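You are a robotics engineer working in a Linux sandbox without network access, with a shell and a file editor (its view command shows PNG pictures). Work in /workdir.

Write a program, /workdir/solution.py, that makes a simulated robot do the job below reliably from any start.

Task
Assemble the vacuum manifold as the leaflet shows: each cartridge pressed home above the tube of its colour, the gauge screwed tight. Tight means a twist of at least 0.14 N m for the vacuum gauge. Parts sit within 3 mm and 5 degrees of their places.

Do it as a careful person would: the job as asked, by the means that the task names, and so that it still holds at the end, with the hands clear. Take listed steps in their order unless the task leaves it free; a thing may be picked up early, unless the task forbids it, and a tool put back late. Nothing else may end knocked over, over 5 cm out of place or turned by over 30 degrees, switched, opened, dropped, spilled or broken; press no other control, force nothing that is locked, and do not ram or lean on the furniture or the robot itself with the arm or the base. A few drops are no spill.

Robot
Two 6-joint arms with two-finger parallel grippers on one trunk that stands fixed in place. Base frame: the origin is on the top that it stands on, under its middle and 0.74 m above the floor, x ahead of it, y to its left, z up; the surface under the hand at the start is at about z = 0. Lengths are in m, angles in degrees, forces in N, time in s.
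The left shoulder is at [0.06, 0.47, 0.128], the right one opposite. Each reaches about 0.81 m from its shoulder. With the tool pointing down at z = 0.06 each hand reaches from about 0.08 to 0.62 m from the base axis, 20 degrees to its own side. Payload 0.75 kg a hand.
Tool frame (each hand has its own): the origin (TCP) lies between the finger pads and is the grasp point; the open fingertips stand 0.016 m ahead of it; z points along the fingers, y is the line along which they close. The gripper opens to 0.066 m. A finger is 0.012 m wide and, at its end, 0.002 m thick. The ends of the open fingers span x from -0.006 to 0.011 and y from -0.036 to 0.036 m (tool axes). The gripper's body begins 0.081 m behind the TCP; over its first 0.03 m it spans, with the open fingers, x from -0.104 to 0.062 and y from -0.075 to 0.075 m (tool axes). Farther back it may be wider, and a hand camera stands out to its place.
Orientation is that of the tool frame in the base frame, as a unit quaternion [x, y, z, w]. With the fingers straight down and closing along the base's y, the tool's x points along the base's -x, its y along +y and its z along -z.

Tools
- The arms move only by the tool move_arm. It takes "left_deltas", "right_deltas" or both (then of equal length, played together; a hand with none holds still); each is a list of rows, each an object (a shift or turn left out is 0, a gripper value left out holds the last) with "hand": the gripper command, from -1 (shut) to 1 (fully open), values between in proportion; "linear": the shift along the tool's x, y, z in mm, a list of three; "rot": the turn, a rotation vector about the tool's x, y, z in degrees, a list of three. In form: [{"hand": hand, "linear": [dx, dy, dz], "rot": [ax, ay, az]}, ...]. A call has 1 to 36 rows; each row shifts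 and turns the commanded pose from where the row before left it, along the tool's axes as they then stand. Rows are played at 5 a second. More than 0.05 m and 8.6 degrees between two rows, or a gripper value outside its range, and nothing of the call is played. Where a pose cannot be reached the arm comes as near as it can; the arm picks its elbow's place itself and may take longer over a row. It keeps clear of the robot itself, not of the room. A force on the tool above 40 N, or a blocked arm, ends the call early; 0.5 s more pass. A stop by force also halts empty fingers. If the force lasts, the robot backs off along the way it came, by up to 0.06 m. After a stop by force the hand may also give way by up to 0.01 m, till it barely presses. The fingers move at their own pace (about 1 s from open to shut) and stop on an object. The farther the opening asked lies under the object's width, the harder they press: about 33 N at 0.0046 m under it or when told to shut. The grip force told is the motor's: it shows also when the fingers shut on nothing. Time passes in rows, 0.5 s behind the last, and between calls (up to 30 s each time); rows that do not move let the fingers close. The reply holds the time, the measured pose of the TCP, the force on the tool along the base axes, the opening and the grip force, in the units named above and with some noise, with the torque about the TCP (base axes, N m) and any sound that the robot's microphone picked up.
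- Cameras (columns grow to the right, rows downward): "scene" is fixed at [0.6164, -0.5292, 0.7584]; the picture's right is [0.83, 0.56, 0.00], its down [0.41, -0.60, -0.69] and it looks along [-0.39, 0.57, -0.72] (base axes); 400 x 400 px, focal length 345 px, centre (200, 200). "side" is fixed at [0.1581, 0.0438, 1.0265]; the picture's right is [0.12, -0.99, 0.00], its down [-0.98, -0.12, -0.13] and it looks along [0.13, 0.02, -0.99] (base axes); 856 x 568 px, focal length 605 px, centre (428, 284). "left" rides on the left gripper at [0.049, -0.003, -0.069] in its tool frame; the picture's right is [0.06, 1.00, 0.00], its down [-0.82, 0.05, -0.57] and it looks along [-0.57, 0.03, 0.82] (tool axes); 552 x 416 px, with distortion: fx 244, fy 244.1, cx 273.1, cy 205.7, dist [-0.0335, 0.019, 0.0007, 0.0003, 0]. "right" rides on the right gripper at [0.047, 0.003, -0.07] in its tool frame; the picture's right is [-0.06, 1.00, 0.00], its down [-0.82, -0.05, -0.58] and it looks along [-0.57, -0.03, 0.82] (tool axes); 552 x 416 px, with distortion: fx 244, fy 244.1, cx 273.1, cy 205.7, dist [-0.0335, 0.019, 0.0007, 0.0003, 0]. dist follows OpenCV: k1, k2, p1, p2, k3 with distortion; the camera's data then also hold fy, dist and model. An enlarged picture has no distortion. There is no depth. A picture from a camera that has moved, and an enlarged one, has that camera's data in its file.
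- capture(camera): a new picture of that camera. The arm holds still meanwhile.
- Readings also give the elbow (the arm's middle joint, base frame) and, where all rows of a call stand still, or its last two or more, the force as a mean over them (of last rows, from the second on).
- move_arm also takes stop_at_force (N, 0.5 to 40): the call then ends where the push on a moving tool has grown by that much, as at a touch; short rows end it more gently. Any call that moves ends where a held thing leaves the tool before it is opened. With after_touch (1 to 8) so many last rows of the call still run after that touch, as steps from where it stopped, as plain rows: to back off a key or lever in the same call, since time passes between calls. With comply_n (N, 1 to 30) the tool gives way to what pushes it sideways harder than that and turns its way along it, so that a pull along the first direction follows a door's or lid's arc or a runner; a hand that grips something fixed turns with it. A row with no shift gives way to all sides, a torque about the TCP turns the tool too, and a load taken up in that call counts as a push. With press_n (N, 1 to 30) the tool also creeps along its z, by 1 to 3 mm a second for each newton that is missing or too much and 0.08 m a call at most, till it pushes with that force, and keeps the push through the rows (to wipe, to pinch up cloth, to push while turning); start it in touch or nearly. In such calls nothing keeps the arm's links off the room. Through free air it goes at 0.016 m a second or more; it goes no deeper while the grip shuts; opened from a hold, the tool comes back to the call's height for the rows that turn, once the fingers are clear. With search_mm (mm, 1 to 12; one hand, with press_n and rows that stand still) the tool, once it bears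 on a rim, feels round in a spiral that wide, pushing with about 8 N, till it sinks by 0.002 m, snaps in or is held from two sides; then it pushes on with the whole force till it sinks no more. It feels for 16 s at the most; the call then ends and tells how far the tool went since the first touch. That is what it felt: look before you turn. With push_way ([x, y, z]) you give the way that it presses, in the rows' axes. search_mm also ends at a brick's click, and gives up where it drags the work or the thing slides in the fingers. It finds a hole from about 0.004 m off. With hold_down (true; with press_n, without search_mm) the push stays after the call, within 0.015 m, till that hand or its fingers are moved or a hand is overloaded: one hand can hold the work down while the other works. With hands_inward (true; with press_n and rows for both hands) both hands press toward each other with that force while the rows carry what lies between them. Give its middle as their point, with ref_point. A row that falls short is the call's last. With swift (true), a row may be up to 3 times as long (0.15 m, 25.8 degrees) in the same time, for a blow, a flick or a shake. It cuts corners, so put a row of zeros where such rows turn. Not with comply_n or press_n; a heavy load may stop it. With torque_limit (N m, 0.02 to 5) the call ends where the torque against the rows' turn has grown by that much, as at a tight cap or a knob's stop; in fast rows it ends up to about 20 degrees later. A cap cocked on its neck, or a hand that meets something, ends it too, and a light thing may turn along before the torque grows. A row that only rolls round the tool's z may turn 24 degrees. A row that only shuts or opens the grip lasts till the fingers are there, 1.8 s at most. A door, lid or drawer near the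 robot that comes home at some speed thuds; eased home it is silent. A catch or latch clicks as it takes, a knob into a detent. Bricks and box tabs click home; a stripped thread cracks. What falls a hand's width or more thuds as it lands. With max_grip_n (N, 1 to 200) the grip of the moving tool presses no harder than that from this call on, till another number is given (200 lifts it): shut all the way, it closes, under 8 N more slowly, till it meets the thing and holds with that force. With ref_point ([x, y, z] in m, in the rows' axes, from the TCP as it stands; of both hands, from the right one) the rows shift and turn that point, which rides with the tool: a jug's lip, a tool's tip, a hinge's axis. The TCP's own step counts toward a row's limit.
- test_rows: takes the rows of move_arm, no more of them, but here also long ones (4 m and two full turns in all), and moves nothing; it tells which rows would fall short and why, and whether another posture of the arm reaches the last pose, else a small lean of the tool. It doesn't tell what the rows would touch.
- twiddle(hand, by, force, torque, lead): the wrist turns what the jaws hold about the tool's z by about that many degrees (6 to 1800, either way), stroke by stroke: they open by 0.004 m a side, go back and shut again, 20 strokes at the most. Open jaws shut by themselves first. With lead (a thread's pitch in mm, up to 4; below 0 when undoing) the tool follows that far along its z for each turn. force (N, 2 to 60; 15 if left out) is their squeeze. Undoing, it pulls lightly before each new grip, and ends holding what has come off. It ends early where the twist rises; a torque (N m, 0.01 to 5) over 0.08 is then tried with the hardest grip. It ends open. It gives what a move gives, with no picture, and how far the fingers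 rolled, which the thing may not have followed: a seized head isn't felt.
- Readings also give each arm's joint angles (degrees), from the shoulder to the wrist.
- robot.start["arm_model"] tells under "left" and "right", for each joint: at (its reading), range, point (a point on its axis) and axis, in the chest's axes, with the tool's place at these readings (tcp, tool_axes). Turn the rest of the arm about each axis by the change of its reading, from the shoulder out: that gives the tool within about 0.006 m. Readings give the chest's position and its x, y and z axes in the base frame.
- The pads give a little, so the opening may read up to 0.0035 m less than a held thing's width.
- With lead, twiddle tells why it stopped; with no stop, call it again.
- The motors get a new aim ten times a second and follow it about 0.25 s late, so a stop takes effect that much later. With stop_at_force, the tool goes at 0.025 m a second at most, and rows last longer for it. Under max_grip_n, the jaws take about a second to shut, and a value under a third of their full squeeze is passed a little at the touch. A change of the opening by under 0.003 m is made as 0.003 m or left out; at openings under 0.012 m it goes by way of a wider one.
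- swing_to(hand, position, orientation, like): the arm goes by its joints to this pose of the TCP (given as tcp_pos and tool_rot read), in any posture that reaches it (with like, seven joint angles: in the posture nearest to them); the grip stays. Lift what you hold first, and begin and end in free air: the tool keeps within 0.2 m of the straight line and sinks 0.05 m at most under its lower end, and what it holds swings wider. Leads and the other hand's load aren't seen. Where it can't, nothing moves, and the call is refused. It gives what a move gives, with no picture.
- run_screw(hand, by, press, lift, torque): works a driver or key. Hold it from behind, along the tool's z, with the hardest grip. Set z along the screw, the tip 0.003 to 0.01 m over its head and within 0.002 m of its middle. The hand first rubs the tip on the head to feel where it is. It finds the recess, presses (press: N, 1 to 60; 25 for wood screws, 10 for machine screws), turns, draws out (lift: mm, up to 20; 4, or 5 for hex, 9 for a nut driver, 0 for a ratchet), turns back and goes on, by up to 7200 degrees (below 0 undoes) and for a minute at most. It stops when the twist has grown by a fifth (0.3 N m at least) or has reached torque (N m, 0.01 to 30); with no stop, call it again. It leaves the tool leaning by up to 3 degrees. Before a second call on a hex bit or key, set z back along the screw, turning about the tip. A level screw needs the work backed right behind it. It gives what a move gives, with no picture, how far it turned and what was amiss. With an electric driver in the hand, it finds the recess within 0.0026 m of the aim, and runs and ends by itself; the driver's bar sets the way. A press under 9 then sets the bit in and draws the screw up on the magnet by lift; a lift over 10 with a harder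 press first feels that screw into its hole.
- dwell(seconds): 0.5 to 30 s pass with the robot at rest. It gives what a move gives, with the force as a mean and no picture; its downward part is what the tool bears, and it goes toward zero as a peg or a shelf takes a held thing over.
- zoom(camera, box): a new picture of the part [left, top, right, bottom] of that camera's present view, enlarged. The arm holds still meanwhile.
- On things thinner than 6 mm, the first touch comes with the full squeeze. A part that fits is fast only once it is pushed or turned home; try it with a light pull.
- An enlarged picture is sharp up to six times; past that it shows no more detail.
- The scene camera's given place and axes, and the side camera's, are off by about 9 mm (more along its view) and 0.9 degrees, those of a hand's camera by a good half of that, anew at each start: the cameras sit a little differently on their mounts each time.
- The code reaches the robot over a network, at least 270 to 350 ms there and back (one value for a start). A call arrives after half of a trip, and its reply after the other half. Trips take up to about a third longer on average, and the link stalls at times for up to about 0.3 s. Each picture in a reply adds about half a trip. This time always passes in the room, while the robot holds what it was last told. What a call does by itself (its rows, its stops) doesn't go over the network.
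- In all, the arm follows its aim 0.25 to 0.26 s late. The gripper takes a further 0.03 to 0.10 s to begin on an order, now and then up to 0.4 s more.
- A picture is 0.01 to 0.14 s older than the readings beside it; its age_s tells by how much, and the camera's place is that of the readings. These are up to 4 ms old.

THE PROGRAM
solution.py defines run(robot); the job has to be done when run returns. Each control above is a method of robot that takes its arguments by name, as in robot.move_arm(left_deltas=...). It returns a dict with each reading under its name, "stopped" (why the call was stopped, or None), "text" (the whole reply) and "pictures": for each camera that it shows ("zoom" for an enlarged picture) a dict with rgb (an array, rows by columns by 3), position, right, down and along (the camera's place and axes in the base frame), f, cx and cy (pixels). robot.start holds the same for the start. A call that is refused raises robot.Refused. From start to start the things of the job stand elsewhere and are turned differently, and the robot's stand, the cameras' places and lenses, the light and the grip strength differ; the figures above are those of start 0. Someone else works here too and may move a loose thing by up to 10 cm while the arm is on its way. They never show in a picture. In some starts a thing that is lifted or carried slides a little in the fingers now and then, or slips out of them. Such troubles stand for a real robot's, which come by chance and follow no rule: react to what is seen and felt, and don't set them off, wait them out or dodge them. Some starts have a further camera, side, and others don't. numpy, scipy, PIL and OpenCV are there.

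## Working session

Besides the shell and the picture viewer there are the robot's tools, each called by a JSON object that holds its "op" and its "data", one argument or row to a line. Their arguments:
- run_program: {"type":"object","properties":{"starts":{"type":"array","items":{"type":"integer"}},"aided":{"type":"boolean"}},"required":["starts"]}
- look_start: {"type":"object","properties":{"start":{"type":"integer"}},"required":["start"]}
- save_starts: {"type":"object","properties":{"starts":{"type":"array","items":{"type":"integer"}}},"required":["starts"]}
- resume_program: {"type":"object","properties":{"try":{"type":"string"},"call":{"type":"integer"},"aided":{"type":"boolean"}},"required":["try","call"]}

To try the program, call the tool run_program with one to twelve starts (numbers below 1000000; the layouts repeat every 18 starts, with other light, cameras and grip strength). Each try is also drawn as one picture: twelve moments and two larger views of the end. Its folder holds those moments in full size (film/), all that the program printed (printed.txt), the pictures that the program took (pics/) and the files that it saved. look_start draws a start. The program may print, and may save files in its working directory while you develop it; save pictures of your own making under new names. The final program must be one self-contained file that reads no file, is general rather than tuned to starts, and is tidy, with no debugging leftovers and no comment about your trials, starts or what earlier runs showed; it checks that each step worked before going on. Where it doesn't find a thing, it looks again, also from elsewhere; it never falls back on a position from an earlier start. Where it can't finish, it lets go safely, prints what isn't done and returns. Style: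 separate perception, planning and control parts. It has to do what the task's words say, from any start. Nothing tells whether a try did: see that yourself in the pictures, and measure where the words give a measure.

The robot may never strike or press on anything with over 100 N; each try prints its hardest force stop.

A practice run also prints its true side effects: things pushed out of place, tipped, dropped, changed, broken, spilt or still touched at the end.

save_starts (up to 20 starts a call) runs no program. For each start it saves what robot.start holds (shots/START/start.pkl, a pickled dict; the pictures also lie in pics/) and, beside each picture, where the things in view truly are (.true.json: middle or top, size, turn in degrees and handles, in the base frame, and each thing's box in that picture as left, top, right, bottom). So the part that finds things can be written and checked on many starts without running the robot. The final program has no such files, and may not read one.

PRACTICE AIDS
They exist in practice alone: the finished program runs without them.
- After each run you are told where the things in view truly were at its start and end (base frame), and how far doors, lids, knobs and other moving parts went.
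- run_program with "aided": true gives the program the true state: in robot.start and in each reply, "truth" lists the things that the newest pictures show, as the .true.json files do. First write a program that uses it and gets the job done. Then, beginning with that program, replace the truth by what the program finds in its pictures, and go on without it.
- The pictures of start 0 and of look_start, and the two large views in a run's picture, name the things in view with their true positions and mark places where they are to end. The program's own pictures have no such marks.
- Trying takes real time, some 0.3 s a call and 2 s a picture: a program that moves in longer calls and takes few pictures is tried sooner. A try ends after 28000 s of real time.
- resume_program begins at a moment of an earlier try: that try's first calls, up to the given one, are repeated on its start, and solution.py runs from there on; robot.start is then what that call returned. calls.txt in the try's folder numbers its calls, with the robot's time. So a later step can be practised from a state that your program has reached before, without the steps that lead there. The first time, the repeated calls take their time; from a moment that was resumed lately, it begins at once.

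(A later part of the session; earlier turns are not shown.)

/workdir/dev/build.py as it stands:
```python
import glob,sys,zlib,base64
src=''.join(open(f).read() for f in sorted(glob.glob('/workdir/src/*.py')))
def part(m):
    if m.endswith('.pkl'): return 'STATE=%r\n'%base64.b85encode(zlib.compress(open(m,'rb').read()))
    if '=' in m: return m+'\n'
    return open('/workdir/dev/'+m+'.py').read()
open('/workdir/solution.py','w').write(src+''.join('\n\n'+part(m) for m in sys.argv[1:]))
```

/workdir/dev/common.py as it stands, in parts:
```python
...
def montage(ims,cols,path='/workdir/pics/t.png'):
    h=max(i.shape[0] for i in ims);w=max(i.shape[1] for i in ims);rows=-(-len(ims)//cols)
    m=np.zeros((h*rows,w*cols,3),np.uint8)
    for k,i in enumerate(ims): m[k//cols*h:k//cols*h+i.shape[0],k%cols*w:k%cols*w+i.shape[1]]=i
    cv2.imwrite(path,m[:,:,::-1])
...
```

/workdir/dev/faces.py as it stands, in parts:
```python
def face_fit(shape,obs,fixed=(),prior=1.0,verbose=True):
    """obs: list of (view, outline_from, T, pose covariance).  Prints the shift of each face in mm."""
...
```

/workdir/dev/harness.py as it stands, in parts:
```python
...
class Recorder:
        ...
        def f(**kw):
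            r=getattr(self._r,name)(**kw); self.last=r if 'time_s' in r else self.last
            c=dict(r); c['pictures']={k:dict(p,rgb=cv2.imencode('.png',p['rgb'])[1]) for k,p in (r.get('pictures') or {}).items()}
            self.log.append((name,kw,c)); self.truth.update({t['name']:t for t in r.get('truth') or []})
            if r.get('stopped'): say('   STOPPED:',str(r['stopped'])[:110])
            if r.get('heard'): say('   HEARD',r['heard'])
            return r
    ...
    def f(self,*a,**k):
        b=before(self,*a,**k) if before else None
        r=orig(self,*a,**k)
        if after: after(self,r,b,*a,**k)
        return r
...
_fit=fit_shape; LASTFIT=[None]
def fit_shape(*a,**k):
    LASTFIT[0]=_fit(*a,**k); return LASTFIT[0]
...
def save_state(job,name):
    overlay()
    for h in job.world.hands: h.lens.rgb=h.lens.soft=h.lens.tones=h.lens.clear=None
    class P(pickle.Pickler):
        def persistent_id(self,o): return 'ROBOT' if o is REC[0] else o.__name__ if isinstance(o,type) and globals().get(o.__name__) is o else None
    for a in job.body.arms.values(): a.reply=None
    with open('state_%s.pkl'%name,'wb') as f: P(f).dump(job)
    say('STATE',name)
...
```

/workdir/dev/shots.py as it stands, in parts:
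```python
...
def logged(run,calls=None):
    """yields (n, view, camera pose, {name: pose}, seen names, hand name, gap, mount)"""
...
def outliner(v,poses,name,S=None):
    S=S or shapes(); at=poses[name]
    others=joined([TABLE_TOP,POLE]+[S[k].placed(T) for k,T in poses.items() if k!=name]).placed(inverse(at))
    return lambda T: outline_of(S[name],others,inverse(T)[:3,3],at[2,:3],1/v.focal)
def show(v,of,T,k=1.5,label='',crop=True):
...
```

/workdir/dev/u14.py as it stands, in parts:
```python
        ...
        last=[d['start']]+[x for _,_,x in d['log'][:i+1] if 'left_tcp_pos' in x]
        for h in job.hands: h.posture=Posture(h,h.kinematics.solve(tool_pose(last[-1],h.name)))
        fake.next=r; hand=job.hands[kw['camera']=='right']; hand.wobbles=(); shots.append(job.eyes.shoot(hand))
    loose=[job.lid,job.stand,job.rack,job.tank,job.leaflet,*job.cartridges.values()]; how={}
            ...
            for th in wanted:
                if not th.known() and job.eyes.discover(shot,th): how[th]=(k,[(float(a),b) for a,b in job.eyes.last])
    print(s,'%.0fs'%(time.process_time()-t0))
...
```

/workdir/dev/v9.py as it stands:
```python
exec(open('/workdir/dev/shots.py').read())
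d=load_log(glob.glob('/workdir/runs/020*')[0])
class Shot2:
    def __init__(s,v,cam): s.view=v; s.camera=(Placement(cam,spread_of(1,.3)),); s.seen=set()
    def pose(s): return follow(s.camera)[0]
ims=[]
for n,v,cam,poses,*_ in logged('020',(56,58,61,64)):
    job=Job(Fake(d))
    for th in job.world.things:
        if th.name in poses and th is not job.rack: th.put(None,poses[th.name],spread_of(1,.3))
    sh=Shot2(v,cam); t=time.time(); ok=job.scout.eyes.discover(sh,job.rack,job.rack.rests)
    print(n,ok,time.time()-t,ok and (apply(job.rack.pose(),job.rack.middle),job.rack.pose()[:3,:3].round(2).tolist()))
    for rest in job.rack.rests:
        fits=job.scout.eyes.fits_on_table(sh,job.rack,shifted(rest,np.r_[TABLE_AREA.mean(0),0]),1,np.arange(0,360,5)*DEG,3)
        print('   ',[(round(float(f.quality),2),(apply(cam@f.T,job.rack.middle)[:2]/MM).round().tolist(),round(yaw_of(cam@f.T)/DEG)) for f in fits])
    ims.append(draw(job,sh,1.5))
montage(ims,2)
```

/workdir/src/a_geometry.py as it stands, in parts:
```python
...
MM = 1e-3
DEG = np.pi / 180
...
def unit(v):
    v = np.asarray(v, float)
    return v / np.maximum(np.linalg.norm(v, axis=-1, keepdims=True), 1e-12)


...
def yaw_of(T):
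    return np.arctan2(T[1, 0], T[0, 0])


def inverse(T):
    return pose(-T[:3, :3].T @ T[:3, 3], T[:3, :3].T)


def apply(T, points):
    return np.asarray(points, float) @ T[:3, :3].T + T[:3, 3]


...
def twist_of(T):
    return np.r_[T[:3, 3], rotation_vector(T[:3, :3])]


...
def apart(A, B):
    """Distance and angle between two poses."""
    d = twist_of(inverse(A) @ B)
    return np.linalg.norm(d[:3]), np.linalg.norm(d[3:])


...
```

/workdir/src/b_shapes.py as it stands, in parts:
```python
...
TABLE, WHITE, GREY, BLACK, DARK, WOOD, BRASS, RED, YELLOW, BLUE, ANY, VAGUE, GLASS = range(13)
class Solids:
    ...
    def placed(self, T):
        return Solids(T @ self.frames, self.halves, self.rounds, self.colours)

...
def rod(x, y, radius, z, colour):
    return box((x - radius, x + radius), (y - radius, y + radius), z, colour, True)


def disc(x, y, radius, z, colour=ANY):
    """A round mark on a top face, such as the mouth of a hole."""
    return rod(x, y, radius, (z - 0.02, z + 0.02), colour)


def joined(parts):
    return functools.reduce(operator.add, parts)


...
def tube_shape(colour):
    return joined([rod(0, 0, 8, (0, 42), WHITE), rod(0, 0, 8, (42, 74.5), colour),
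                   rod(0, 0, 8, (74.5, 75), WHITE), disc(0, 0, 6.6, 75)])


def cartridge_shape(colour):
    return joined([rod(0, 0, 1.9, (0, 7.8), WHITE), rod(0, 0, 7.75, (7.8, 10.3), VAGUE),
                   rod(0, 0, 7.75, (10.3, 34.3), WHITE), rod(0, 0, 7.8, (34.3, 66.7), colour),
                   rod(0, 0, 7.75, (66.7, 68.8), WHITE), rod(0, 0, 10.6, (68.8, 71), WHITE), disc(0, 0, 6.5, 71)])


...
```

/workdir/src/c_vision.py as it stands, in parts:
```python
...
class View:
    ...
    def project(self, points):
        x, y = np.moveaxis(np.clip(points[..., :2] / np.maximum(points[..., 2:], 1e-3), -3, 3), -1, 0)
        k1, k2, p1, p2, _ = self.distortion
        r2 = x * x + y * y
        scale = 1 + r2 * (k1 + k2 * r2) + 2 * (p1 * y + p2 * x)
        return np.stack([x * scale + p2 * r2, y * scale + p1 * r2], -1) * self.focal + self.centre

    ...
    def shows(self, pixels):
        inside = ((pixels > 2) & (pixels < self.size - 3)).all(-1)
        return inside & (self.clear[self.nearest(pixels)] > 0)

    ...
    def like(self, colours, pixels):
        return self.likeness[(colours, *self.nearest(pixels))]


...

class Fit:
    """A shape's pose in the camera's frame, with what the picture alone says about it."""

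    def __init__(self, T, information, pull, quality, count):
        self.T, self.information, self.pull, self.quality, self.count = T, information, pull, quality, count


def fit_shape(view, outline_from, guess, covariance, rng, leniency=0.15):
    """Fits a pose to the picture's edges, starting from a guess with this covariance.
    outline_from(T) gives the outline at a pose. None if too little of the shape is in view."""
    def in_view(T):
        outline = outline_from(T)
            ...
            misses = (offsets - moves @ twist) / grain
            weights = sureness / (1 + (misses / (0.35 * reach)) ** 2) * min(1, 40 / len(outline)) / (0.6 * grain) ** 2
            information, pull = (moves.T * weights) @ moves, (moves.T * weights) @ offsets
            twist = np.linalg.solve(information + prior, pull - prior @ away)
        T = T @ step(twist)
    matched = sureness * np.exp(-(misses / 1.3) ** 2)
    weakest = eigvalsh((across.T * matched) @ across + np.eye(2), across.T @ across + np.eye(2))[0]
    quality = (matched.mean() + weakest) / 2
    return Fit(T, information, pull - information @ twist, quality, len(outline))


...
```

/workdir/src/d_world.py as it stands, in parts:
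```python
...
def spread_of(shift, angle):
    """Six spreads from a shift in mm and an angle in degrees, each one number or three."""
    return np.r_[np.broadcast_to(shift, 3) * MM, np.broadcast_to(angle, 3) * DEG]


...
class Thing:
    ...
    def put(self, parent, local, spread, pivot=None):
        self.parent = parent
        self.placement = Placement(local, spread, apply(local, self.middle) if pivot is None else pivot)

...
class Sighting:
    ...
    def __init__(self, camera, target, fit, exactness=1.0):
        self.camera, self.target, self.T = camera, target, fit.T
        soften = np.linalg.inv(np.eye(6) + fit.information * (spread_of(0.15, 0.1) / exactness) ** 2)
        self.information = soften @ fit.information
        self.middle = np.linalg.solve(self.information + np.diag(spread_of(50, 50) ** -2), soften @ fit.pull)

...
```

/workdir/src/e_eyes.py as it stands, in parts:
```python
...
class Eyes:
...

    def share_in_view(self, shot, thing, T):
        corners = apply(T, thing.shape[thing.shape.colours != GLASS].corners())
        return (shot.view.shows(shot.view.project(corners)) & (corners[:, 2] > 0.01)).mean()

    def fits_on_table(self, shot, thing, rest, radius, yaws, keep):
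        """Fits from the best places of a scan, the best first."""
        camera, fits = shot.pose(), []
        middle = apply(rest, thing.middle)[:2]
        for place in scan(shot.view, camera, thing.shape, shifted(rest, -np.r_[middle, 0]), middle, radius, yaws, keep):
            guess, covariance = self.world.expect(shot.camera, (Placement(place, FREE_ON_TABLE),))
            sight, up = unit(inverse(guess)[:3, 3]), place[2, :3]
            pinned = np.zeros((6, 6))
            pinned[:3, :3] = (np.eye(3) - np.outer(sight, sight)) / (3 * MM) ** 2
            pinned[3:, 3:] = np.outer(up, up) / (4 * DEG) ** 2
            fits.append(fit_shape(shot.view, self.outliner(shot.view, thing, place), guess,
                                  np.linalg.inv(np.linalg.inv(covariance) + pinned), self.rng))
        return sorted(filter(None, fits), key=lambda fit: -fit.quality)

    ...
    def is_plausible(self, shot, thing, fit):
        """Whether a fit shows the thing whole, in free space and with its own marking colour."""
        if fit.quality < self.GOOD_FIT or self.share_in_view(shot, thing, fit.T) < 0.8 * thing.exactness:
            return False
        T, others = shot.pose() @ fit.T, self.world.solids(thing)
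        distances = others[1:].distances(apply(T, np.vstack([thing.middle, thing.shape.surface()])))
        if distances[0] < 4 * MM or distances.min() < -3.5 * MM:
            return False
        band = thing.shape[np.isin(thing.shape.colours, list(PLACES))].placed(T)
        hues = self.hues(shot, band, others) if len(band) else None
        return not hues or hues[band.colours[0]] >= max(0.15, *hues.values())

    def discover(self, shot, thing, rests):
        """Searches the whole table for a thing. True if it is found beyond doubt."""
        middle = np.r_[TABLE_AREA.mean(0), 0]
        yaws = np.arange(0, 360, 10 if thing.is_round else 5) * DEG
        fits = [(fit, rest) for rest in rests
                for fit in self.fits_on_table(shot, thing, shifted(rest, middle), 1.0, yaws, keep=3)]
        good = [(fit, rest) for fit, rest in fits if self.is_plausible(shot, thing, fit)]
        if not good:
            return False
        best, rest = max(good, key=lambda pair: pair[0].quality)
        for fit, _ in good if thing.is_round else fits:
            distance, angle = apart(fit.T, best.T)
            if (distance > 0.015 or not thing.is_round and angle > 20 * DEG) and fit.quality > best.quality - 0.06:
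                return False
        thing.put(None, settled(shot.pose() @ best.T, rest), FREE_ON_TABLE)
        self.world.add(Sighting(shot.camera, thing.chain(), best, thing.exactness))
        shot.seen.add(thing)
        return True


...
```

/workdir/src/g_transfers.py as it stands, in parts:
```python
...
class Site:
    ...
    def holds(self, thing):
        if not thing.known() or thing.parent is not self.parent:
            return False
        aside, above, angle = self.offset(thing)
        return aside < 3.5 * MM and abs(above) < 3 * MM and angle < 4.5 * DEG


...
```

View /workdir/pics/t.png

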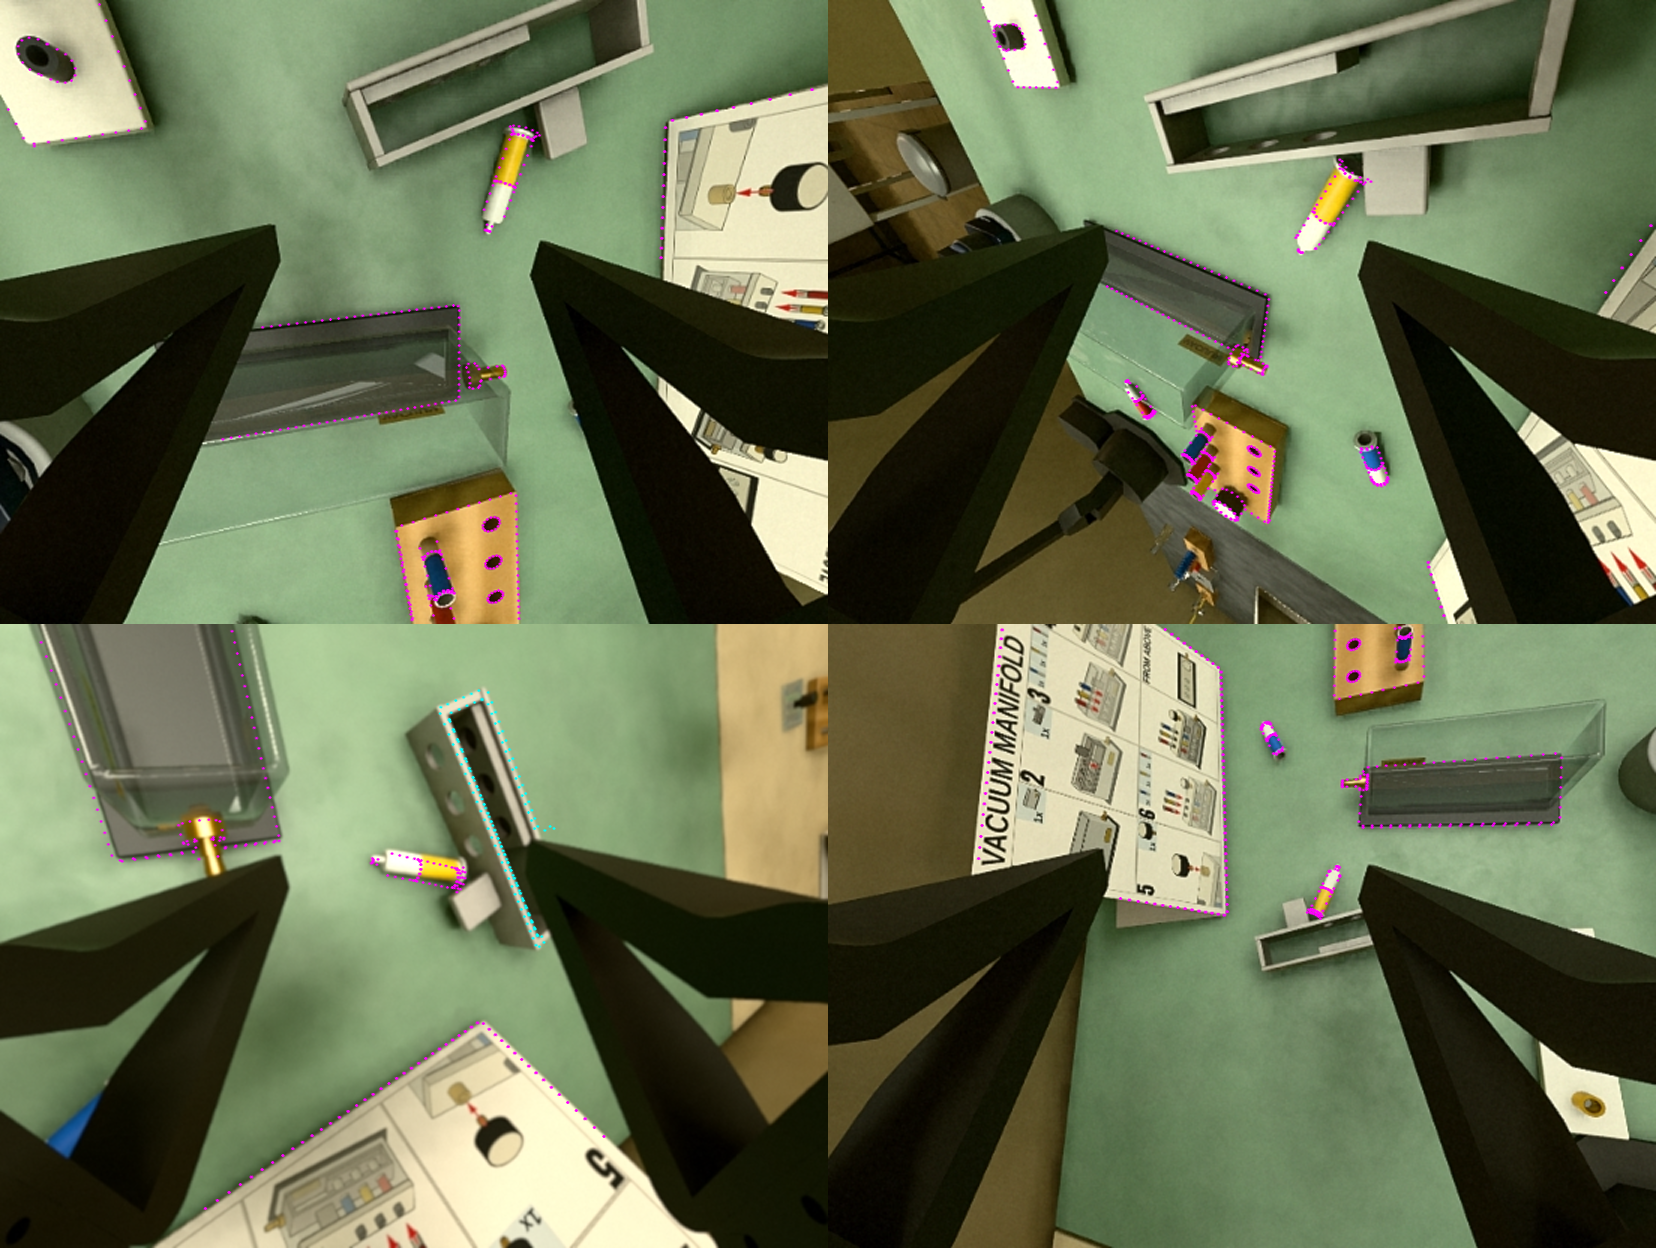

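```bash
cd /workdir; export OMP_NUM_THREADS=1 OPENBLAS_NUM_THREADS=1; cat > dev/ed.py <<'E'
def sub(f,a,b):
    import glob
    p=glob.glob('/workdir/src/%s*.py'%f)[0] if len(f)==1 else '/workdir/'+f
    s=open(p).read(); assert s.count(a)==1,(f,a,s.count(a)); open(p,'w').write(s.replace(a,b))
def rep(f,start,end,b):
    """replace from `start` up to (not including) `end` (None: the end of the file)"""
    import glob
    p=glob.glob('/workdir/src/%s*.py'%f)[0] if len(f)==1 else '/workdir/'+f
    s=open(p).read(); assert s.count(start)==1,(f,start,s.count(start)); i=s.index(start); j=len(s) if end is None else s.index(end,i+1)
    open(p,'w').write(s[:i]+b+s[j:])
E
python3 - <<'E'
exec(open('dev/ed.py').read())
rep('e','    def share_in_view(','    def fits_on_table','''    def parts_in_view(self, shot, thing, fit):
        """For each solid of a fitted thing: the share that is in view, and the share where bare table shows."""
        parts = thing.shape[thing.shape.colours < ANY].placed(fit.T)
        grid = np.mgrid[-0.6:0.7:0.3, -0.6:0.7:0.3, -0.8:0.9:0.4].reshape(3, -1).T
        pixels = shot.view.project(np.array([apply(T, grid * half) for T, half in zip(parts.frames, parts.halves)]))
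        shown = shot.view.shows(pixels)
        return shown.mean(1), (shown * shot.view.like(TABLE, pixels)).mean(1)

''')
sub('e','''        if fit.quality < self.GOOD_FIT or self.share_in_view(shot, thing, fit.T) < 0.8 * thing.exactness:
            return False
''','''        shown = self.parts_in_view(shot, thing, fit)[0] / thing.exactness
        if fit.quality < self.GOOD_FIT or shown.min() < 0.3 or shown.mean() < 0.8:
            return False
''')
sub('e','''yaws, keep=3)]
''','''yaws, keep=3)
                if self.parts_in_view(shot, thing, fit)[1].max() < 0.6]
''')
s=open('dev/u14.py').read().replace('job.eyes','job.scout.eyes').replace('job.hands','job.world.hands').replace('discover(shot,th)','discover(shot,th,th.rests[:1])')
open('dev/u14.py','w').write(s)
E
python3 dev/v9.py | grep -v '^ '; python3 dev/u14.py
```

```text
56 False 1.587040662765503 False
58 False 1.5762546062469482 False
61 False 1.5959885120391846 False
64 False 1.3216683864593506 False
0 8s
    tank [-2.03  2.91 -0.16] -0.1 n 9 (0, [(0.69, 93), (0.59, -86), (0.2, -86)])
    leaflet [-4.25  2.39  0.46] -0.5 n 10 (0, [(0.74, -92), (0.41, 145), (0.26, -35)])
    yellow cartridge [-3.17  2.72  1.06] 0.0 n 7 (1, [(0.54, 144), (0.37, -31), (0.36, -139)])
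12 10s
    lid [-2.72  4.15  0.06] 0.7 n 6 (1, [(0.51, 159), (0.31, -20), (0.22, -20)])
    stand [ 5.93  5.34 -0.05] 1.0 n 5 (5, [(0.74, -76), (0.55, 103), (0.3, -165)])
    rack [-0.32  6.22 -0.46] 1.0 n 8 (0, [(0.82, 105), (0.63, -74), (0.5, -74)])
    tank [1.83 3.75 0.12] 0.5 n 9 (0, [(0.78, -75), (0.49, 104), (0.19, -75)])
    red cartridge [2.16 6.04 1.06] 0.0 n 6 (2, [(0.54, -20), (0.36, 163), (0.2, -28)])
    blue cartridge [ 3.48  2.14 -0.11] 0.0 n 4 (2, [(0.64, 58), (0.27, -138), (0.19, -28)])
14 8s
    lid [ 6.29 -1.23 -0.05] -0.3 n 4 (4, [(0.63, 117), (0.38, -62), (0.23, -61)])
    stand [-0.94 -1.74  0.12] -1.1 n 9 (0, [(0.69, -78), (0.54, 101), (0.24, 11)])
    rack [ 4.06 -5.89 -0.4 ] -0.9 n 8 (0, [(0.84, 68), (0.57, -112), (0.39, -111)])
    tank [ 1.5  -3.94  0.17] -0.9 n 10 (0, [(0.69, 9), (0.51, -170), (0.19, 9)])
    leaflet [ 0.71 -8.58  0.47] -0.8 n 10 (0, [(0.74, -94), (0.29, -94), (0.29, 138)])
    yellow cartridge [ 3.7  -4.66  0.12] 0.0 n 5 (1, [(0.53, 161), (0.34, -21), (0.13, 1)])
    blue cartridge [-1.64 -3.77 -0.17] 0.0 n 7 (0, [(0.7, 85), (0.36, 98), (0.36, -108)])
15 8s
    tank [-0.91  0.81 -0.03] -0.3 n 9 (0, [(0.67, -125), (0.44, 54), (0.2, -125)])
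    leaflet [-4.26 -0.41  0.34] -0.1 n 10 (0, [(0.75, -91), (0.34, 87), (0.24, -93)])
17 9s
    lid [3.2  2.15 0.22] 0.3 n 9 (0, [(0.71, 90), (0.44, -89), (0.41, -90)])
    stand [6.63 4.55 0.33] 0.4 n 8 (2, [(0.85, -89), (0.57, 90), (0.25, 91)])
    tank [ 2.78  3.86 -0.01] 0.6 n 10 (1, [(0.83, -88), (0.53, 91), (0.18, 91)])
    leaflet [-1.09  6.51  0.32] 1.2 n 9 (0, [(0.76, -86), (0.37, -160), (0.21, -28)])
    red cartridge [ 4.1   0.52 -0.4 ] 0.0 n 3 (3, [(0.53, 126), (0.31, -50)])
    yellow cartridge [ 3.71  4.95 -0.18] 0.0 n 8 (0, [(0.66, -96), (0.37, 138), (0.37, 82)])
    blue cartridge [ 0.97  4.7  -0.38] 0.0 n 8 (0, [(0.69, -110), (0.38, 137), (0.3, 63)])
8 8s
    lid [1.07 3.63 0.  ] 1.1 n 6 (1, [(0.79, -118), (0.41, 61), (0.3, -96)])
    stand [5.97 4.86 0.13] 0.9 n 7 (2, [(0.66, -93), (0.47, 86), (0.26, 86)])
    rack [-1.9   7.56 -0.29] 0.4 n 6 (0, [(0.84, -101), (0.61, 79), (0.47, 79)])
    tank [2.41 6.27 0.02] 0.2 n 10 (1, [(0.79, 94), (0.61, -85), (0.29, -85)])
    leaflet [1.03 9.02 0.43] 0.9 n 10 (0, [(0.56, -89), (0.39, 90), (0.3, -89)])
    red cartridge [ 2.67  7.33 -0.27] 0.0 n 8 (0, [(0.65, -82), (0.35, 100), (0.12, 139)])
    yellow cartridge [ 5.38  7.37 -0.04] 0.0 n 5 (5, [(0.61, 10), (0.28, -176), (0.28, 130)])
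    blue cartridge [ 4.41  6.87 -0.18] 0.0 n 9 (0, [(0.56, 128), (0.36, -52), (0.35, -83)])
24 12s
    lid [-3.86  3.39 -0.22] 0.7 n 8 (1, [(0.79, 179), (0.45, 0), (0.43, 0)])
    stand [ 1.29  5.51 -0.08] 0.2 n 8 (5, [(0.9, -90), (0.64, 89), (0.44, -90)])
    rack [-6.43  5.04 -0.13] 0.5 n 8 (0, [(0.75, 41), (0.67, -138), (0.44, -138)])
    tank [-1.01  5.1   0.03] 0.6 n 10 (0, [(0.68, 133), (0.5, -46), (0.23, 133)])
    red cartridge [ 1.47  4.76 -0.09] 0.0 n 2 (8, [(0.68, -69), (0.44, -72), (0.41, 109)])
    yellow cartridge [2.16 3.82 0.09] 0.0 n 3 (2, [(0.51, -72), (0.36, 101)])
25 8s
    tank [-0.91  2.41 -0.04] 0.5 n 10 (0, [(0.65, 1), (0.51, -178), (0.13, -178)])
28 9s
    tank [0.03 1.29 0.07] 0.2 n 10 (0, [(0.68, 19), (0.55, -160), (0.17, 19)])
40 11s
    stand [-8.77 -0.18  0.1 ] -0.7 n 7 (2, [(0.7, -89), (0.37, 90), (0.31, 91)])
    rack [-0.84  0.83 -0.17] -1.0 n 5 (3, [(0.78, 36), (0.61, -143), (0.3, -144)])
    tank [-6.33  0.2  -0.1 ] -0.3 n 10 (0, [(0.71, -6), (0.49, 173), (0.27, 173)])
    leaflet [-9.04 -3.69  0.3 ] -0.7 n 9 (0, [(0.57, -85), (0.34, -85), (0.23, -86)])
    red cartridge [-8.93  1.53 -0.09] 0.0 n 2 (8, [(0.52, -59), (0.35, 119), (0.21, -150)])
    yellow cartridge [-3.79 -0.45  0.01] 0.0 n 8 (0, [(0.59, 63), (0.43, 110), (0.38, -120)])
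    blue cartridge [-7.5  -1.77 -0.28] 0.0 n 8 (0, [(0.65, 112), (0.49, -71), (0.45, 61)])
47 10s
    tank [-2.11  1.41  0.01] 0.1 n 10 (0, [(0.62, -22), (0.4, 157), (0.15, -22)])
    leaflet [-4.17  2.69  0.38] -0.1 n 9 (0, [(0.51, -86), (0.32, 160), (0.14, -15)])
    blue cartridge [-2.43  1.24 -0.14] 0.0 n 2 (8, [(0.76, 140), (0.46, -70), (0.4, -45)])
50 8s
    lid [ 6.32 -0.1  -0.08] -0.3 n 4 (3, [(0.68, 117), (0.37, -62), (0.19, -62)])
    stand [-0.88 -1.09  0.16] -1.2 n 9 (0, [(0.74, -78), (0.55, 101), (0.27, 101)])
    rack [ 4.28 -4.98 -0.45] -0.9 n 8 (0, [(0.85, 67), (0.54, -112), (0.38, -111)])
    tank [ 1.85 -3.2   0.27] -0.8 n 10 (0, [(0.58, 9), (0.44, -170), (0.15, -170)])
    leaflet [ 0.6  -7.75  0.4 ] -0.8 n 10 (0, [(0.69, -94), (0.27, 85), (0.27, 139)])
    yellow cartridge [ 4.36 -3.25  0.14] 0.0 n 6 (1, [(0.62, 161), (0.44, -19), (0.13, 2)])
    blue cartridge [-1.68 -3.15 -0.15] 0.0 n 7 (0, [(0.8, 83), (0.55, 161), (0.37, -88)])
```

```bash
cd /workdir; export OMP_NUM_THREADS=1 OPENBLAS_NUM_THREADS=1; python3 - <<'E'
s=open('dev/v9.py').read()
s=s.replace("round(yaw_of(cam@f.T)/DEG)) for f in fits])","round(yaw_of(cam@f.T)/DEG),np.round(job.scout.eyes.parts_in_view(sh,job.rack,f),1).tolist(),job.scout.eyes.is_plausible(sh,job.rack,f)) for f in fits if f.quality>.5])")
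open('dev/v9.py','w').write(s)
E
python3 dev/v9.py
```

```text
56 False 1.4378693103790283 False
    []
    [(0.67, [350.0, 163.0], 14, [[1.0, 0.9, 0.9, 1.0, 1.0], [0.0, 0.0, 0.0, 0.0, 0.0]], True), (0.62, [341.0, 199.0], -166, [[0.9, 1.0, 1.0, 0.9, 0.8], [0.0, 0.0, 0.0, 0.0, 0.6]], True)]
    [(0.67, [341.0, 199.0], 14, [[0.9, 1.0, 0.9, 1.0, 0.2], [0.0, 0.0, 0.0, 0.0, 0.0]], False)]
58 False 1.5322306156158447 False
    []
    [(0.59, [349.0, 163.0], 14, [[1.0, 1.0, 0.8, 1.0, 1.0], [0.0, 0.0, 0.0, 0.0, 0.0]], True)]
    [(0.68, [340.0, 198.0], 14, [[1.0, 1.0, 0.8, 1.0, 0.1], [0.0, 0.0, 0.0, 0.0, 0.0]], False), (0.52, [349.0, 162.0], -166, [[1.0, 1.0, 1.0, 0.8, 1.0], [0.0, 0.0, 0.0, 0.0, 0.7]], True)]
61 False 1.4451849460601807 False
    [(0.51, [346.0, 176.0], 14, [[0.7, 1.0, 0.8, 1.0, 0.0], [0.0, 0.1, 0.0, 0.0, 0.0]], False)]
    []
    [(0.7, [338.0, 201.0], 14, [[0.7, 1.0, 0.7, 1.0, 0.0], [0.0, 0.1, 0.0, 0.0, 0.0]], False)]
64 False 1.3431811332702637 False
    [(0.56, [508.0, 61.0], 94, [[1.0, 1.0, 1.0, 1.0, 1.0], [0.0, 0.3, 0.4, 0.1, 0.0]], False), (0.54, [508.0, 61.0], -85, [[1.0, 1.0, 1.0, 1.0, 1.0], [0.0, 0.2, 0.1, 0.4, 0.0]], False)]
    [(0.73, [348.0, 162.0], 14, [[0.8, 0.8, 1.0, 0.0, 1.0], [0.0, 0.0, 0.0, 0.0, 0.0]], False)]
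    []
```

```bash
cd /workdir; export OMP_NUM_THREADS=1 OPENBLAS_NUM_THREADS=1; python3 - <<'E'
exec(open('dev/ed.py').read())
sub('e','[1].max() < 0.6]','[1].max() < 0.5]')
rep('e','        for fit, _ in good if thing.is_round','        thing.put(None, settled','''        rivals = [(fit, 0.06) for fit, _ in good] + [(fit, -0.02) for fit, _ in fits if not thing.is_round]
        for fit, lead in rivals:
            distance, angle = apart(fit.T, best.T)
            if (distance > 0.015 or not thing.is_round and angle > 20 * DEG) and fit.quality + lead > best.quality:
                return False
''')
E
python3 dev/v9.py | grep -v '^ '; python3 dev/u14.py | grep -E 'UNKNOWN|^[0-9]| -?1[0-9][0-9]\.[0-9] n'; python3 dev/build.py harness
```

```text
56 True 1.5288381576538086 (array([0.35, 0.16, 0.02]), [[0.97, 0.0, 0.25], [0.25, 0.0, -0.97], [-0.0, 1.0, 0.0]])
58 True 1.4972503185272217 (array([0.35, 0.16, 0.02]), [[0.97, -0.0, 0.24], [0.24, 0.0, -0.97], [0.0, 1.0, 0.0]])
61 False 1.4394078254699707 False
64 False 1.3223588466644287 False
0 8s
12 10s
14 8s
15 9s
17 9s
8 8s
24 12s
25 8s
28 10s
40 11s
47 10s
50 8s
```

{"op": "run_program", "data": {
  "starts": [4],
  "aided": true
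}}

```text
start 4: the program ran to its end; ended at 556 s after 243 calls; force stops 0; side effects: none; picture: runs/021_start4/film.png
truly, at the start (base frame, m): manifold tank middle [0.22, -0.005, 0.053], turned -5.0 degrees; collection rack middle [0.268, 0.396, 0.042], turned 36.0 degrees; manifold lid middle [0.112, 0.268, 0.016], turned 93.0 degrees; red collection tube middle [0.265, -0.225, 0.042], turned -90.0 degrees; yellow collection tube middle [0.265, -0.275, 0.042], turned -90.0 degrees; blue collection tube middle [0.265, -0.175, 0.042], turned -90.0 degrees; vacuum gauge middle [0.295, -0.33, 0.04], turned -90.0 degrees; red cartridge middle [0.102, -0.263, 0.009], turned 122.0 degrees; yellow cartridge middle [0.36, 0.116, 0.009], turned -30.0 degrees; blue cartridge middle [0.442, -0.121, 0.009], turned -65.0 degrees; cartridge stand middle [0.295, -0.255, 0.016], turned -90.0 degrees; leaflet middle [0.615, -0.055, 0.133], turned -85.0 degrees
truly, at the end (base frame, m): manifold tank middle [0.22, -0.005, 0.053], turned -5.0 degrees; collection rack middle [0.209, -0.005, 0.056], turned -5.0 degrees; manifold lid middle [0.112, 0.268, 0.016], turned 93.0 degrees; red collection tube middle [0.141, 0.0, 0.057], turned -53.0 degrees; yellow collection tube middle [0.265, -0.276, 0.042], turned -90.0 degrees; blue collection tube middle [0.264, -0.176, 0.042], turned -90.0 degrees; vacuum gauge middle [0.295, -0.33, 0.04], turned -90.0 degrees; red cartridge middle [0.102, -0.263, 0.009], turned 122.0 degrees; yellow cartridge middle [0.36, 0.116, 0.009], turned -30.0 degrees; blue cartridge middle [0.442, -0.121, 0.009], turned -65.0 degrees; cartridge stand middle [0.295, -0.255, 0.016], turned -90.0 degrees; top plate middle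 [0.275, 0.865, 0.014], turned -84.0 degrees
Stopped because the red tube does not sit in its place. Not done: red tube, yellow tube, blue tube, lid, gauge, red cartridge, yellow cartridge, blue cartridge.
```

```bash
cd /workdir; cut -c1-170 runs/021_start4/notes.txt | head -120
```

```text
 23 STATE survey
 23 TAKE left rack t=61 lean 0 open 52 cost 0.0
 27   l see rack q0.82 n255 moved [-0.  -0.7 -1.2] [ 0.   0.  -0.2]
 28   slide 42: off [-0.9  0.4  0.9] 0.4° F [-0.4  0.   3.4]
 29   l see rack q0.72 n223 moved [ 0.  -0.2 -0.2] [-0.1  0.1  0. ]
 30   slide 5: off [-1.   0.6 -2.1] 0.5° F [-3.  -0.4  1.3]
 31   slide 2: off [ 0.6 -0.2  0.1] 0.4° F [ 1.8  0.3 -4.3]
 32   slide 18: off [ 0.3 -0.6 -0.4] 0.6° F [-0.5  0.5  3.5]
 33   grip 0 -> 29.3 33.6
 34   slide 32: off [-0.1  0.3 -0.6] 0.6° F [ 1.8 -0.5 -6. ]
 35   l see rack q0.76 n145 moved [ 0.2 -0.5 -0.2] [-0.5 -0.1  0.4]
 35 PUT rack on tank t=97 h 0 open 44 cost 0.0
 37   l see rack q0.77 n157 moved [ 0.4  0.8 -5.5] [ 0.6 -0.6 -0.2]
 39   l see tank q0.82 n50 moved [ 0.4 -0.3  0.2] [-0.1 -0.1 -0.2]
 40   slide 7: off [ 1.   0.2 -0.1] 0.4° F [  8.4 -20.6   3.9]
 41   l see tank q0.83 n65 moved [-0.4 -0.3 -0. ] [-0.   0.1  0. ]
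 41   l see rack q0.78 n157 moved [ 0.  0. -0.] [ 0.1  0.  -0. ]
 41   foot [ 1.3  0.3 97.9] tilt [-0.  -0.1] doubt 0.61 [0.209, -0.005, 0.155] z[0.112, 0.197] yaw-4.0 tilt1
 41   WATCH
 43   r see tank q0.73 n52 moved [ 0.8  2.6 -1.4] [-0.3  0.2 -0.3]
 43   r see rack q0.59 n143 moved [-1.2 -1.8  1.6] [ 0.7 -0.   0.1]
 44   l see tank q0.80 n65 moved [-0.1  0.  -0.2] [ 0.1 -0.1  0. ]
 44   l see rack q0.79 n157 moved [ 0.  0. -0.] [-0.  0. -0.]
 45   r see tank q0.80 n51 moved [ 0.3 -0.3 -0.1] [-0.   0.1 -0.2]
 45   r see rack q0.59 n186 moved [-0.2 -0.6  0.7] [0.2 0.  0.1]
 45   foot [ 0.9  0.1 98.6] tilt [-0.2 -0.6] doubt 0.44 [0.208, -0.004, 0.156] z[0.114, 0.199] yaw-4.0 tilt1
 46   slide 3: off [-1.   0.1  0.5] 0.6° F [  7.8 -20.6   4.7]
 47   slide 1: off [0.2 0.6 0.8] 0.4° F [  7.3 -17.5   4.3]
 48   slide 97: off [-0.  -0.9  3.2] 0.6° F [ 0.2 -0.5  2.6]
 49   l see tank q0.81 n158 moved [-0.1 -0.6  0.6] [ 0.1 -0.  -0. ]
 49   l see rack q0.70 n164 moved [-0.1 -0.1 -0.2] [ 0.1  0.1 -0.1]
 50   r see tank q0.55 n36 moved [ 0.4  1.3 -0.2] [-0.2 -0.  -0.3]
 50   r see rack q0.66 n164 moved [0.2 0.2 0.7] [ 0.3 -0.1  0.2]
 50   foot [ 0.4 -0.8  2.7] tilt [-0.   0.2] doubt 0.38 [0.209, -0.005, 0.059] z[0.016, 0.101] yaw-5.0 tilt1
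 51   slide 0: off [-0.5  0.5 -0.9] 0.3° F [-3.1  6.5 -1.8]
 52   grip 44 -> 44.1 0.0
 53   slide 60: off [0.7 0.5 5.9] 0.6° F [-1.6  4.3 -4.8]
 54   l see tank q0.72 n156 moved [0.1 0.2 0.3] [ 0. -0.  0.]
 54   l see rack q0.75 n309 moved [-0.1 -0.9 -2. ] [1.1 0.4 0.1]
 55   r MISS tank q0.49 n37
 55   r see rack q0.72 n179 moved [0.3 0.5 1.9] [-0.1 -0.4  0.1]
 55   foot [ 0.1  0.3 -0.3] tilt [ 0.1 -0.8] doubt 0.35 [0.208, -0.005, 0.056] z[0.014, 0.097] yaw-4.0 tilt0
 55 PLACED rack [ 0.1  0.3 -0.3] tilt [ 0.1 -0.8] [0.208, -0.005, 0.056] z[0.014, 0.097] yaw-4.0 tilt0
 55 STATE rack
 55 TAKE right red tube t=134 lean 0 open 38 cost 0.0
 58   r see stand q0.89 n114 moved [ 0.7 -1.  -0.9] [-0.2  0.1  0. ]
 58   r see red tube q0.72 n90 moved [0.3 0.1 1.6] [ 1.2 -0.9  0. ]
 59   slide 37: off [0.6 1.3 1.3] 0.2° F [ 0.8 -0.5  4.2]
 60   r see stand q0.94 n81 moved [-0.   0.3  0.1] [ 0.  0. -0.]
 60   r see red tube q0.83 n181 moved [-0.1  0.   0.2] [ 0.1 -0.1  0. ]
 61   slide 5: off [-0.6  0.2 -0.5] 0.2° F [1.6 1.1 4.1]
 62   slide 18: off [ 0.6 -0.2  0.3] 0.4° F [0.6 0.9 4.4]
 63   grip 0 -> 14.8 32.6
 64   slide 39: off [-0.1 -0.1 -1.4] 0.5° F [ 0.9  1.  -6.3]
 65   r see red tube q0.56 n131 moved [-0.2 -0.  -0.2] [0.3 0.1 0. ]
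 65 PUT red tube on rack t=159 h 0 open 20 cost 0.4
 67   r see red tube q0.55 n133 moved [-0.1 -0.  -0.1] [-0.1  0.2  0. ]
 68   r see tank q0.84 n143 moved [-0.2  0.   0.1] [0.  0.  0.1]
 68   r see rack q0.80 n206 moved [-0.3 -0.2 -0.1] [-0.  -0.1 -0. ]
 69   slide 59: off [-0.4  0.6  1.9] 0.2° F [-1.1  1.1  3.9]
 70   r see tank q0.84 n82 moved [0.2 0.1 0.1] [0.1 0.  0.1]
 70   r see rack q0.71 n167 moved [-0.1 -0.2 -0.4] [ 0.2 -0.  -0. ]
 70   r see red tube q0.66 n150 moved [ 0.  -0.  -0.1] [-0.2 -0.1 -0. ]
 70   foot [-0.7  0.5 49.1] tilt [ 0.2 -0.3] doubt 0.27 [0.14, 0.001, 0.103] z[0.065, 0.141] yaw-54.0 tilt1
 71   slide 4: off [-0.1  0.4 -1.4] 0.5° F [ 2.1 14.7  0.9]
 72   slide 1: off [ 0.4 -0.6 -1.6] 0.2° F [ 2.6 15.4  0.8]
 73   slide 43: off [1.1 0.3 2.4] 0.5° F [0.5 1.1 6.5]
 74   r see tank q0.84 n101 moved [0. 0. 0.] [ 0.1 -0.  -0. ]
 74   r see rack q0.76 n85 moved [ 0.2 -0.1  0.2] [-0. -0.  0.]
 74   r see red tube q0.57 n74 moved [-0.1  0.2  0.2] [0.5 0.  0. ]
 74   foot [0.8 1.5 2.4] tilt [ 0.1 -1.7] doubt 0.38 [0.142, 0.001, 0.056] z[0.019, 0.094] yaw-54.0 tilt0
 75   slide 0: off [0.1 0.4 0.1] 0.2° F [-0.9 -0.7  3.4]
 76   grip 20 -> 19.8 0.1
 77   slide 60: off [-0.  -1.1 -1.3] 0.4° F [ 0.   2.6 -5.6]
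 78   r see tank q0.82 n83 moved [ 0.1 -0.2 -0. ] [ 0.  -0.1 -0. ]
 78   r see rack q0.73 n127 moved [-0.  -0.1 -0.4] [-0.1  0.  -0. ]
 78   r see red tube q0.77 n177 moved [0.7 0.5 3.6] [0.7 0.2 0. ]
 78   foot [0.5 0.9 3.5] tilt [ 0.3 -1.3] doubt 0.41 [0.142, 0.001, 0.057] z[0.019, 0.094] yaw-54.0 tilt0
 78 PLACED red tube [0.5 0.9 3.5] tilt [ 0.3 -1.3] [0.142, 0.001, 0.057] z[0.019, 0.094] yaw-54.0 tilt0
 78 TAKE right red tube t=184 lean 0 open 30 cost 0.3
 80   r see tank q0.84 n124 moved [ 0.1 -0.1 -0.1] [0.  0.  0.1]
 80   r see rack q0.76 n229 moved [ 0.  -0.  -0.3] [-0.1 -0.  -0. ]
 80   r see red tube q0.68 n86 moved [ 0.1 -0.1  0.4] [ 0.2 -0.1  0. ]
 81   slide 40: off [0.8 0.3 1.7] 0.4° F [0.3 1.5 4.6]
 82   r see tank q0.79 n99 moved [-0.3 -0.1  0.1] [ 0.1  0.  -0. ]
 82   r see rack q0.81 n106 moved [ 0.1 -0.1 -0.2] [-0.1  0.1 -0. ]
 82   r see red tube q0.67 n173 moved [ 0.1  0.  -0.3] [ 0. -0.  0.]
 83   slide 6: off [-0.1  0.5 -1.6] 0.4° F [0.7 2.8 3.3]
 84   slide 2: off [-0.8  0.6 -1.5] 0.3° F [ 1.9 13.5  0.7]
 85   slide 16: off [ 0.1 -0.   3.7] 0.3° F [-0.5  0.8  3.7]
 86   slide 4: off [ 0.7 -0.7 -1. ] 0.4° F [1.4 2.3 3.9]
 87   slide 1: off [ 0.2 -0.1 -1.2] 0.2° F [ -1.9 -10.5  -2.1]
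 88   grip 0 -> 14.4 32.7
 89   slide 96: off [-0.4 -0.5  0.4] 0.3° F [-2.1 -9.9 -5.1]
 90   r see red tube q0.59 n133 moved [ 0.3 -0.2 -0.5] [-0.3 -0.5 -0. ]
 90 PUT red tube on rack t=215 h 0 open 20 cost 0.2
 92   r see red tube q0.57 n134 moved [ 0.   0.4 -0.6] [0.2 0.1 0. ]
 93   r see tank q0.85 n139 moved [-0.2 -0.3 -0.1] [-0.1  0.1  0. ]
 93   r see rack q0.79 n201 moved [0.1 0.  0. ] [-0.  0.  0.]
 94   slide 58: off [-0.8  1.6 -0.1] 0.3° F [0.1 2.1 3.2]
 95   r see tank q0.83 n81 moved [ 0.2 -0.   0. ] [ 0. -0. -0.]
 95   r see rack q0.70 n173 moved [-0.  -0.1 -0.3] [ 0.2 -0.  -0. ]
 95   r see red tube q0.62 n152 moved [ 0.  -0.1  0. ] [-0.2 -0.   0. ]
 95   foot [-0.9  1.8 47.2] tilt [ 0.  -0.6] doubt 0.26 [0.14, 0.002, 0.101] z[0.063, 0.139] yaw-54.0 tilt1
 96   slide 3: off [ 0.  -0.4 -1.7] 0.5° F [ 2.  14.6  1.7]
 97   slide 2: off [ 1.2 -1.  -1.8] 0.2° F [ 0.8 10.1 -0.7]
 98   slide 43: off [-0.7  0.8  4.8] 0.9° F [0.9 1.1 4.9]
 99   r see tank q0.83 n100 moved [ 0.  -0.1 -0. ] [ 0.1 -0.   0. ]
 99   r see rack q0.79 n93 moved [0.  0.2 0.2] [-0.1 -0.  -0.1]
 99   r see red tube q0.60 n90 moved [0.2 0.2 0.5] [ 0.7 -0.4 -0. ]
 99   foot [0.1 2.3 5.1] tilt [-0.7 -2.1] doubt 0.37 [0.14, 0.002, 0.059] z[0.021, 0.096] yaw-54.0 tilt0
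100   slide 0: off [-0.5  0.3 -0.9] 0.2° F [1.6 5.  2.2]
101   grip 20 -> 19.8 0.1
102   slide 60: off [-0.7 -0.1  3.9] 0.5° F [-0.4  1.3 -5.6]
103   r see tank q0.78 n115 moved [-0.1  0.1  0.3] [0.1 0.  0.1]
103   r see rack q0.70 n125 moved [-0.1  0.1 -0.4] [-0.1 -0.1 -0. ]
103   r see red tube q0.79 n177 moved [-0.5  1.2  3.9] [ 0.8 -0.2  0. ]
103   foot [-0.4  1.7  3.8] tilt [-0.2 -1.3] doubt 0.38 [0.14, 0.002, 0.057] z[0.019, 0.094] yaw-53.0 tilt0
103 PLACED red tube [-0.4  1.7  3.8] tilt [-0.2 -1.3] [0.14, 0.002, 0.057] z[0.019, 0.094] yaw-53.0 tilt0
103 TAKE right red tube t=237 lean 0 open 24 cost 0.5
```

```bash
cd /workdir; export OMP_NUM_THREADS=1 OPENBLAS_NUM_THREADS=1; cat > dev/v10.py <<'E'
exec(open('/workdir/dev/shots.py').read())
rng=np.random.default_rng(0)
obs=[];ims=[]
for n,v,cam,poses,seen,*_ in logged('021',(58,60,78,80,82,103,105,107,65,70)):
    if 'red tube' not in seen: continue
    T=poses['red tube'].copy()
    if n<62: T[2,3]=poses['stand'][2,3]+.004
    elif n>75: T[2,3]=poses['rack'][2,3]+.005
    poses['red tube']=T
    of=outliner(v,poses,'red tube'); g=inverse(cam)@T; cov=np.diag(spread_of((1,1,.3 if n not in (65,70) else 3),(1,1,1))**2)
    f=fit_shape(v,of,g,cov,rng,.6)
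    obs.append((v,of,f.T,cov)); ims.append(show(v,of,f.T,2,'%d q%.2f'%(n,f.quality))); print(n,f.quality,twist_of(inverse(g)@f.T)*[1e3,1e3,1e3,57,57,57])
face_fit(tube_shape(RED),obs,[],prior=1)
montage([ims[i] for i in (1,2,4,6)],4)
E
python3 dev/v10.py
```

```text
58 0.6806437364611162 [-0.23  0.27  0.13 -0.02  0.    0.  ]
60 0.7922267840843416 [-0.15  0.06  0.39 -0.17 -0.15 -0.  ]
65 0.5511849191739572 [-0.31 -0.42  0.35  0.04  0.04  0.  ]
70 0.6704732748437479 [ 0.63 -0.29  0.04 -0.19 -0.5   0.  ]
78 0.6152481516038626 [-0.06  0.45  0.4  -0.15 -0.45  0.  ]
80 0.6259684460231028 [-0.35  0.88  0.11  0.12 -0.19  0.  ]
82 0.5893076186179623 [-0.51  0.49  0.37 -0.21 -0.3  -0.  ]
103 0.6370825727109392 [-0.45  0.16  0.37 -0.36 -0.2   0.  ]
105 0.6746295640327329 [-0.64  0.66  0.14 -0.11 -0.14 -0.  ]
107 0.5626958031293193 [-0.68  0.43  0.42 -0.33 -0.07 -0.  ]
  z=0.0                  +0.00 +-0.79  n=25 sure=0.56
  z=42.0                 +1.67 +-0.42  n=210 sure=0.63
  z=74.5                 +0.28 +-0.41  n=396 sure=0.67
  z=75.0                 +0.03 +-0.42  n=394 sure=0.73
  solid 0 r=8.00         +0.14 +-0.04  n=361 sure=0.62
  solid 1 r=8.00         +0.04 +-0.02  n=846 sure=0.64
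  solid 2 r=8.00         +0.18 +-0.03  n=602 sure=0.66
  solid 3 r=6.60         +0.16 +-0.03  n=188 sure=0.82
  rms px 0.3432205397163138
```

View /workdir/pics/t.png

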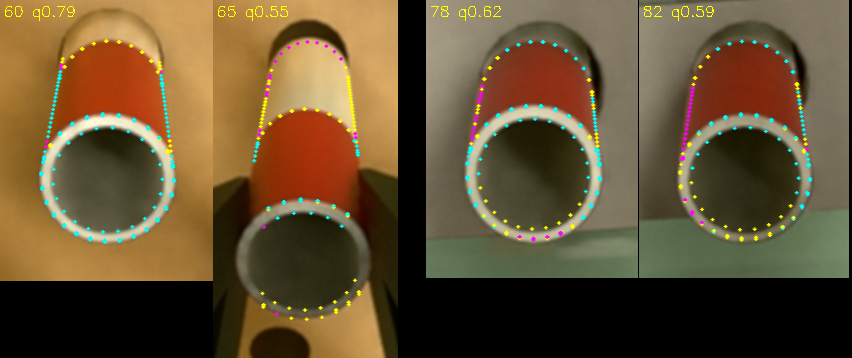

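```bash
cd /workdir; export OMP_NUM_THREADS=1 OPENBLAS_NUM_THREADS=1; python3 - <<'E'
exec(open('dev/ed.py').read())
rep('b','    return joined([rod(0, 0, 8, (0, 42)','\n\ndef cartridge_shape','''    return joined([rod(0, 0, 8.15, (0, 43.5), WHITE), rod(0, 0, 8.15, (43.5, 74.5), colour),
                   rod(0, 0, 8.15, (74.5, 75), WHITE), disc(0, 0, 6.76, 75)])
''')
rep('c','class Fit:','def fit_shape','''class Fit:
    """A shape's pose in the camera's frame, with what the picture alone says about it. Its range is
    told by its apparent size; `ranging` is the twist that comes with each metre of error in that size."""

    def __init__(self, T, points, information, pull, quality):
        self.T, self.information, self.pull, self.quality, self.count = T, information, pull, quality, len(points)
        sight = points.mean(0) - inverse(T)[:3, 3]
        self.ranging = np.r_[sight / np.linalg.norm(np.cross(points - points.mean(0), unit(sight)), axis=1).mean(), 0, 0, 0]


''')
sub('c','Fit(T, information, pull - information @ twist, quality, len(outline))','Fit(T, outline.points, information, pull - information @ twist, quality)')
sub('d','''        soften = np.linalg.inv(np.eye(6) + fit.information * (spread_of(0.15, 0.1) / exactness) ** 2)
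''','''        inexact = np.diag(spread_of(0.15, 0.1) ** 2) + np.outer(fit.ranging, fit.ranging) * (0.12 * MM) ** 2
        soften = np.linalg.inv(np.eye(6) + fit.information @ inexact / exactness ** 2)
''')
sub('g','abs(above) < 3 * MM','abs(above) < max(3 * MM, self.depth / 9)')
E
python3 dev/build.py harness runs/021_start4/state_rack.pkl; grep -n 'shape' src/k_job.py | head
```

```text
33:        self.tubes = {colour: Thing(name + " tube", tube_shape(colour), [lying(8, 50)], TUBE_GRASPS, is_round=True)
35:        self.cartridges = {colour: Thing(name + " cartridge", cartridge_shape(colour), [lying(9, 36, 2.6)],
61:        bands = [tube_shape(RED)[1:2].placed(slot.pose()) for slot in slots]
```

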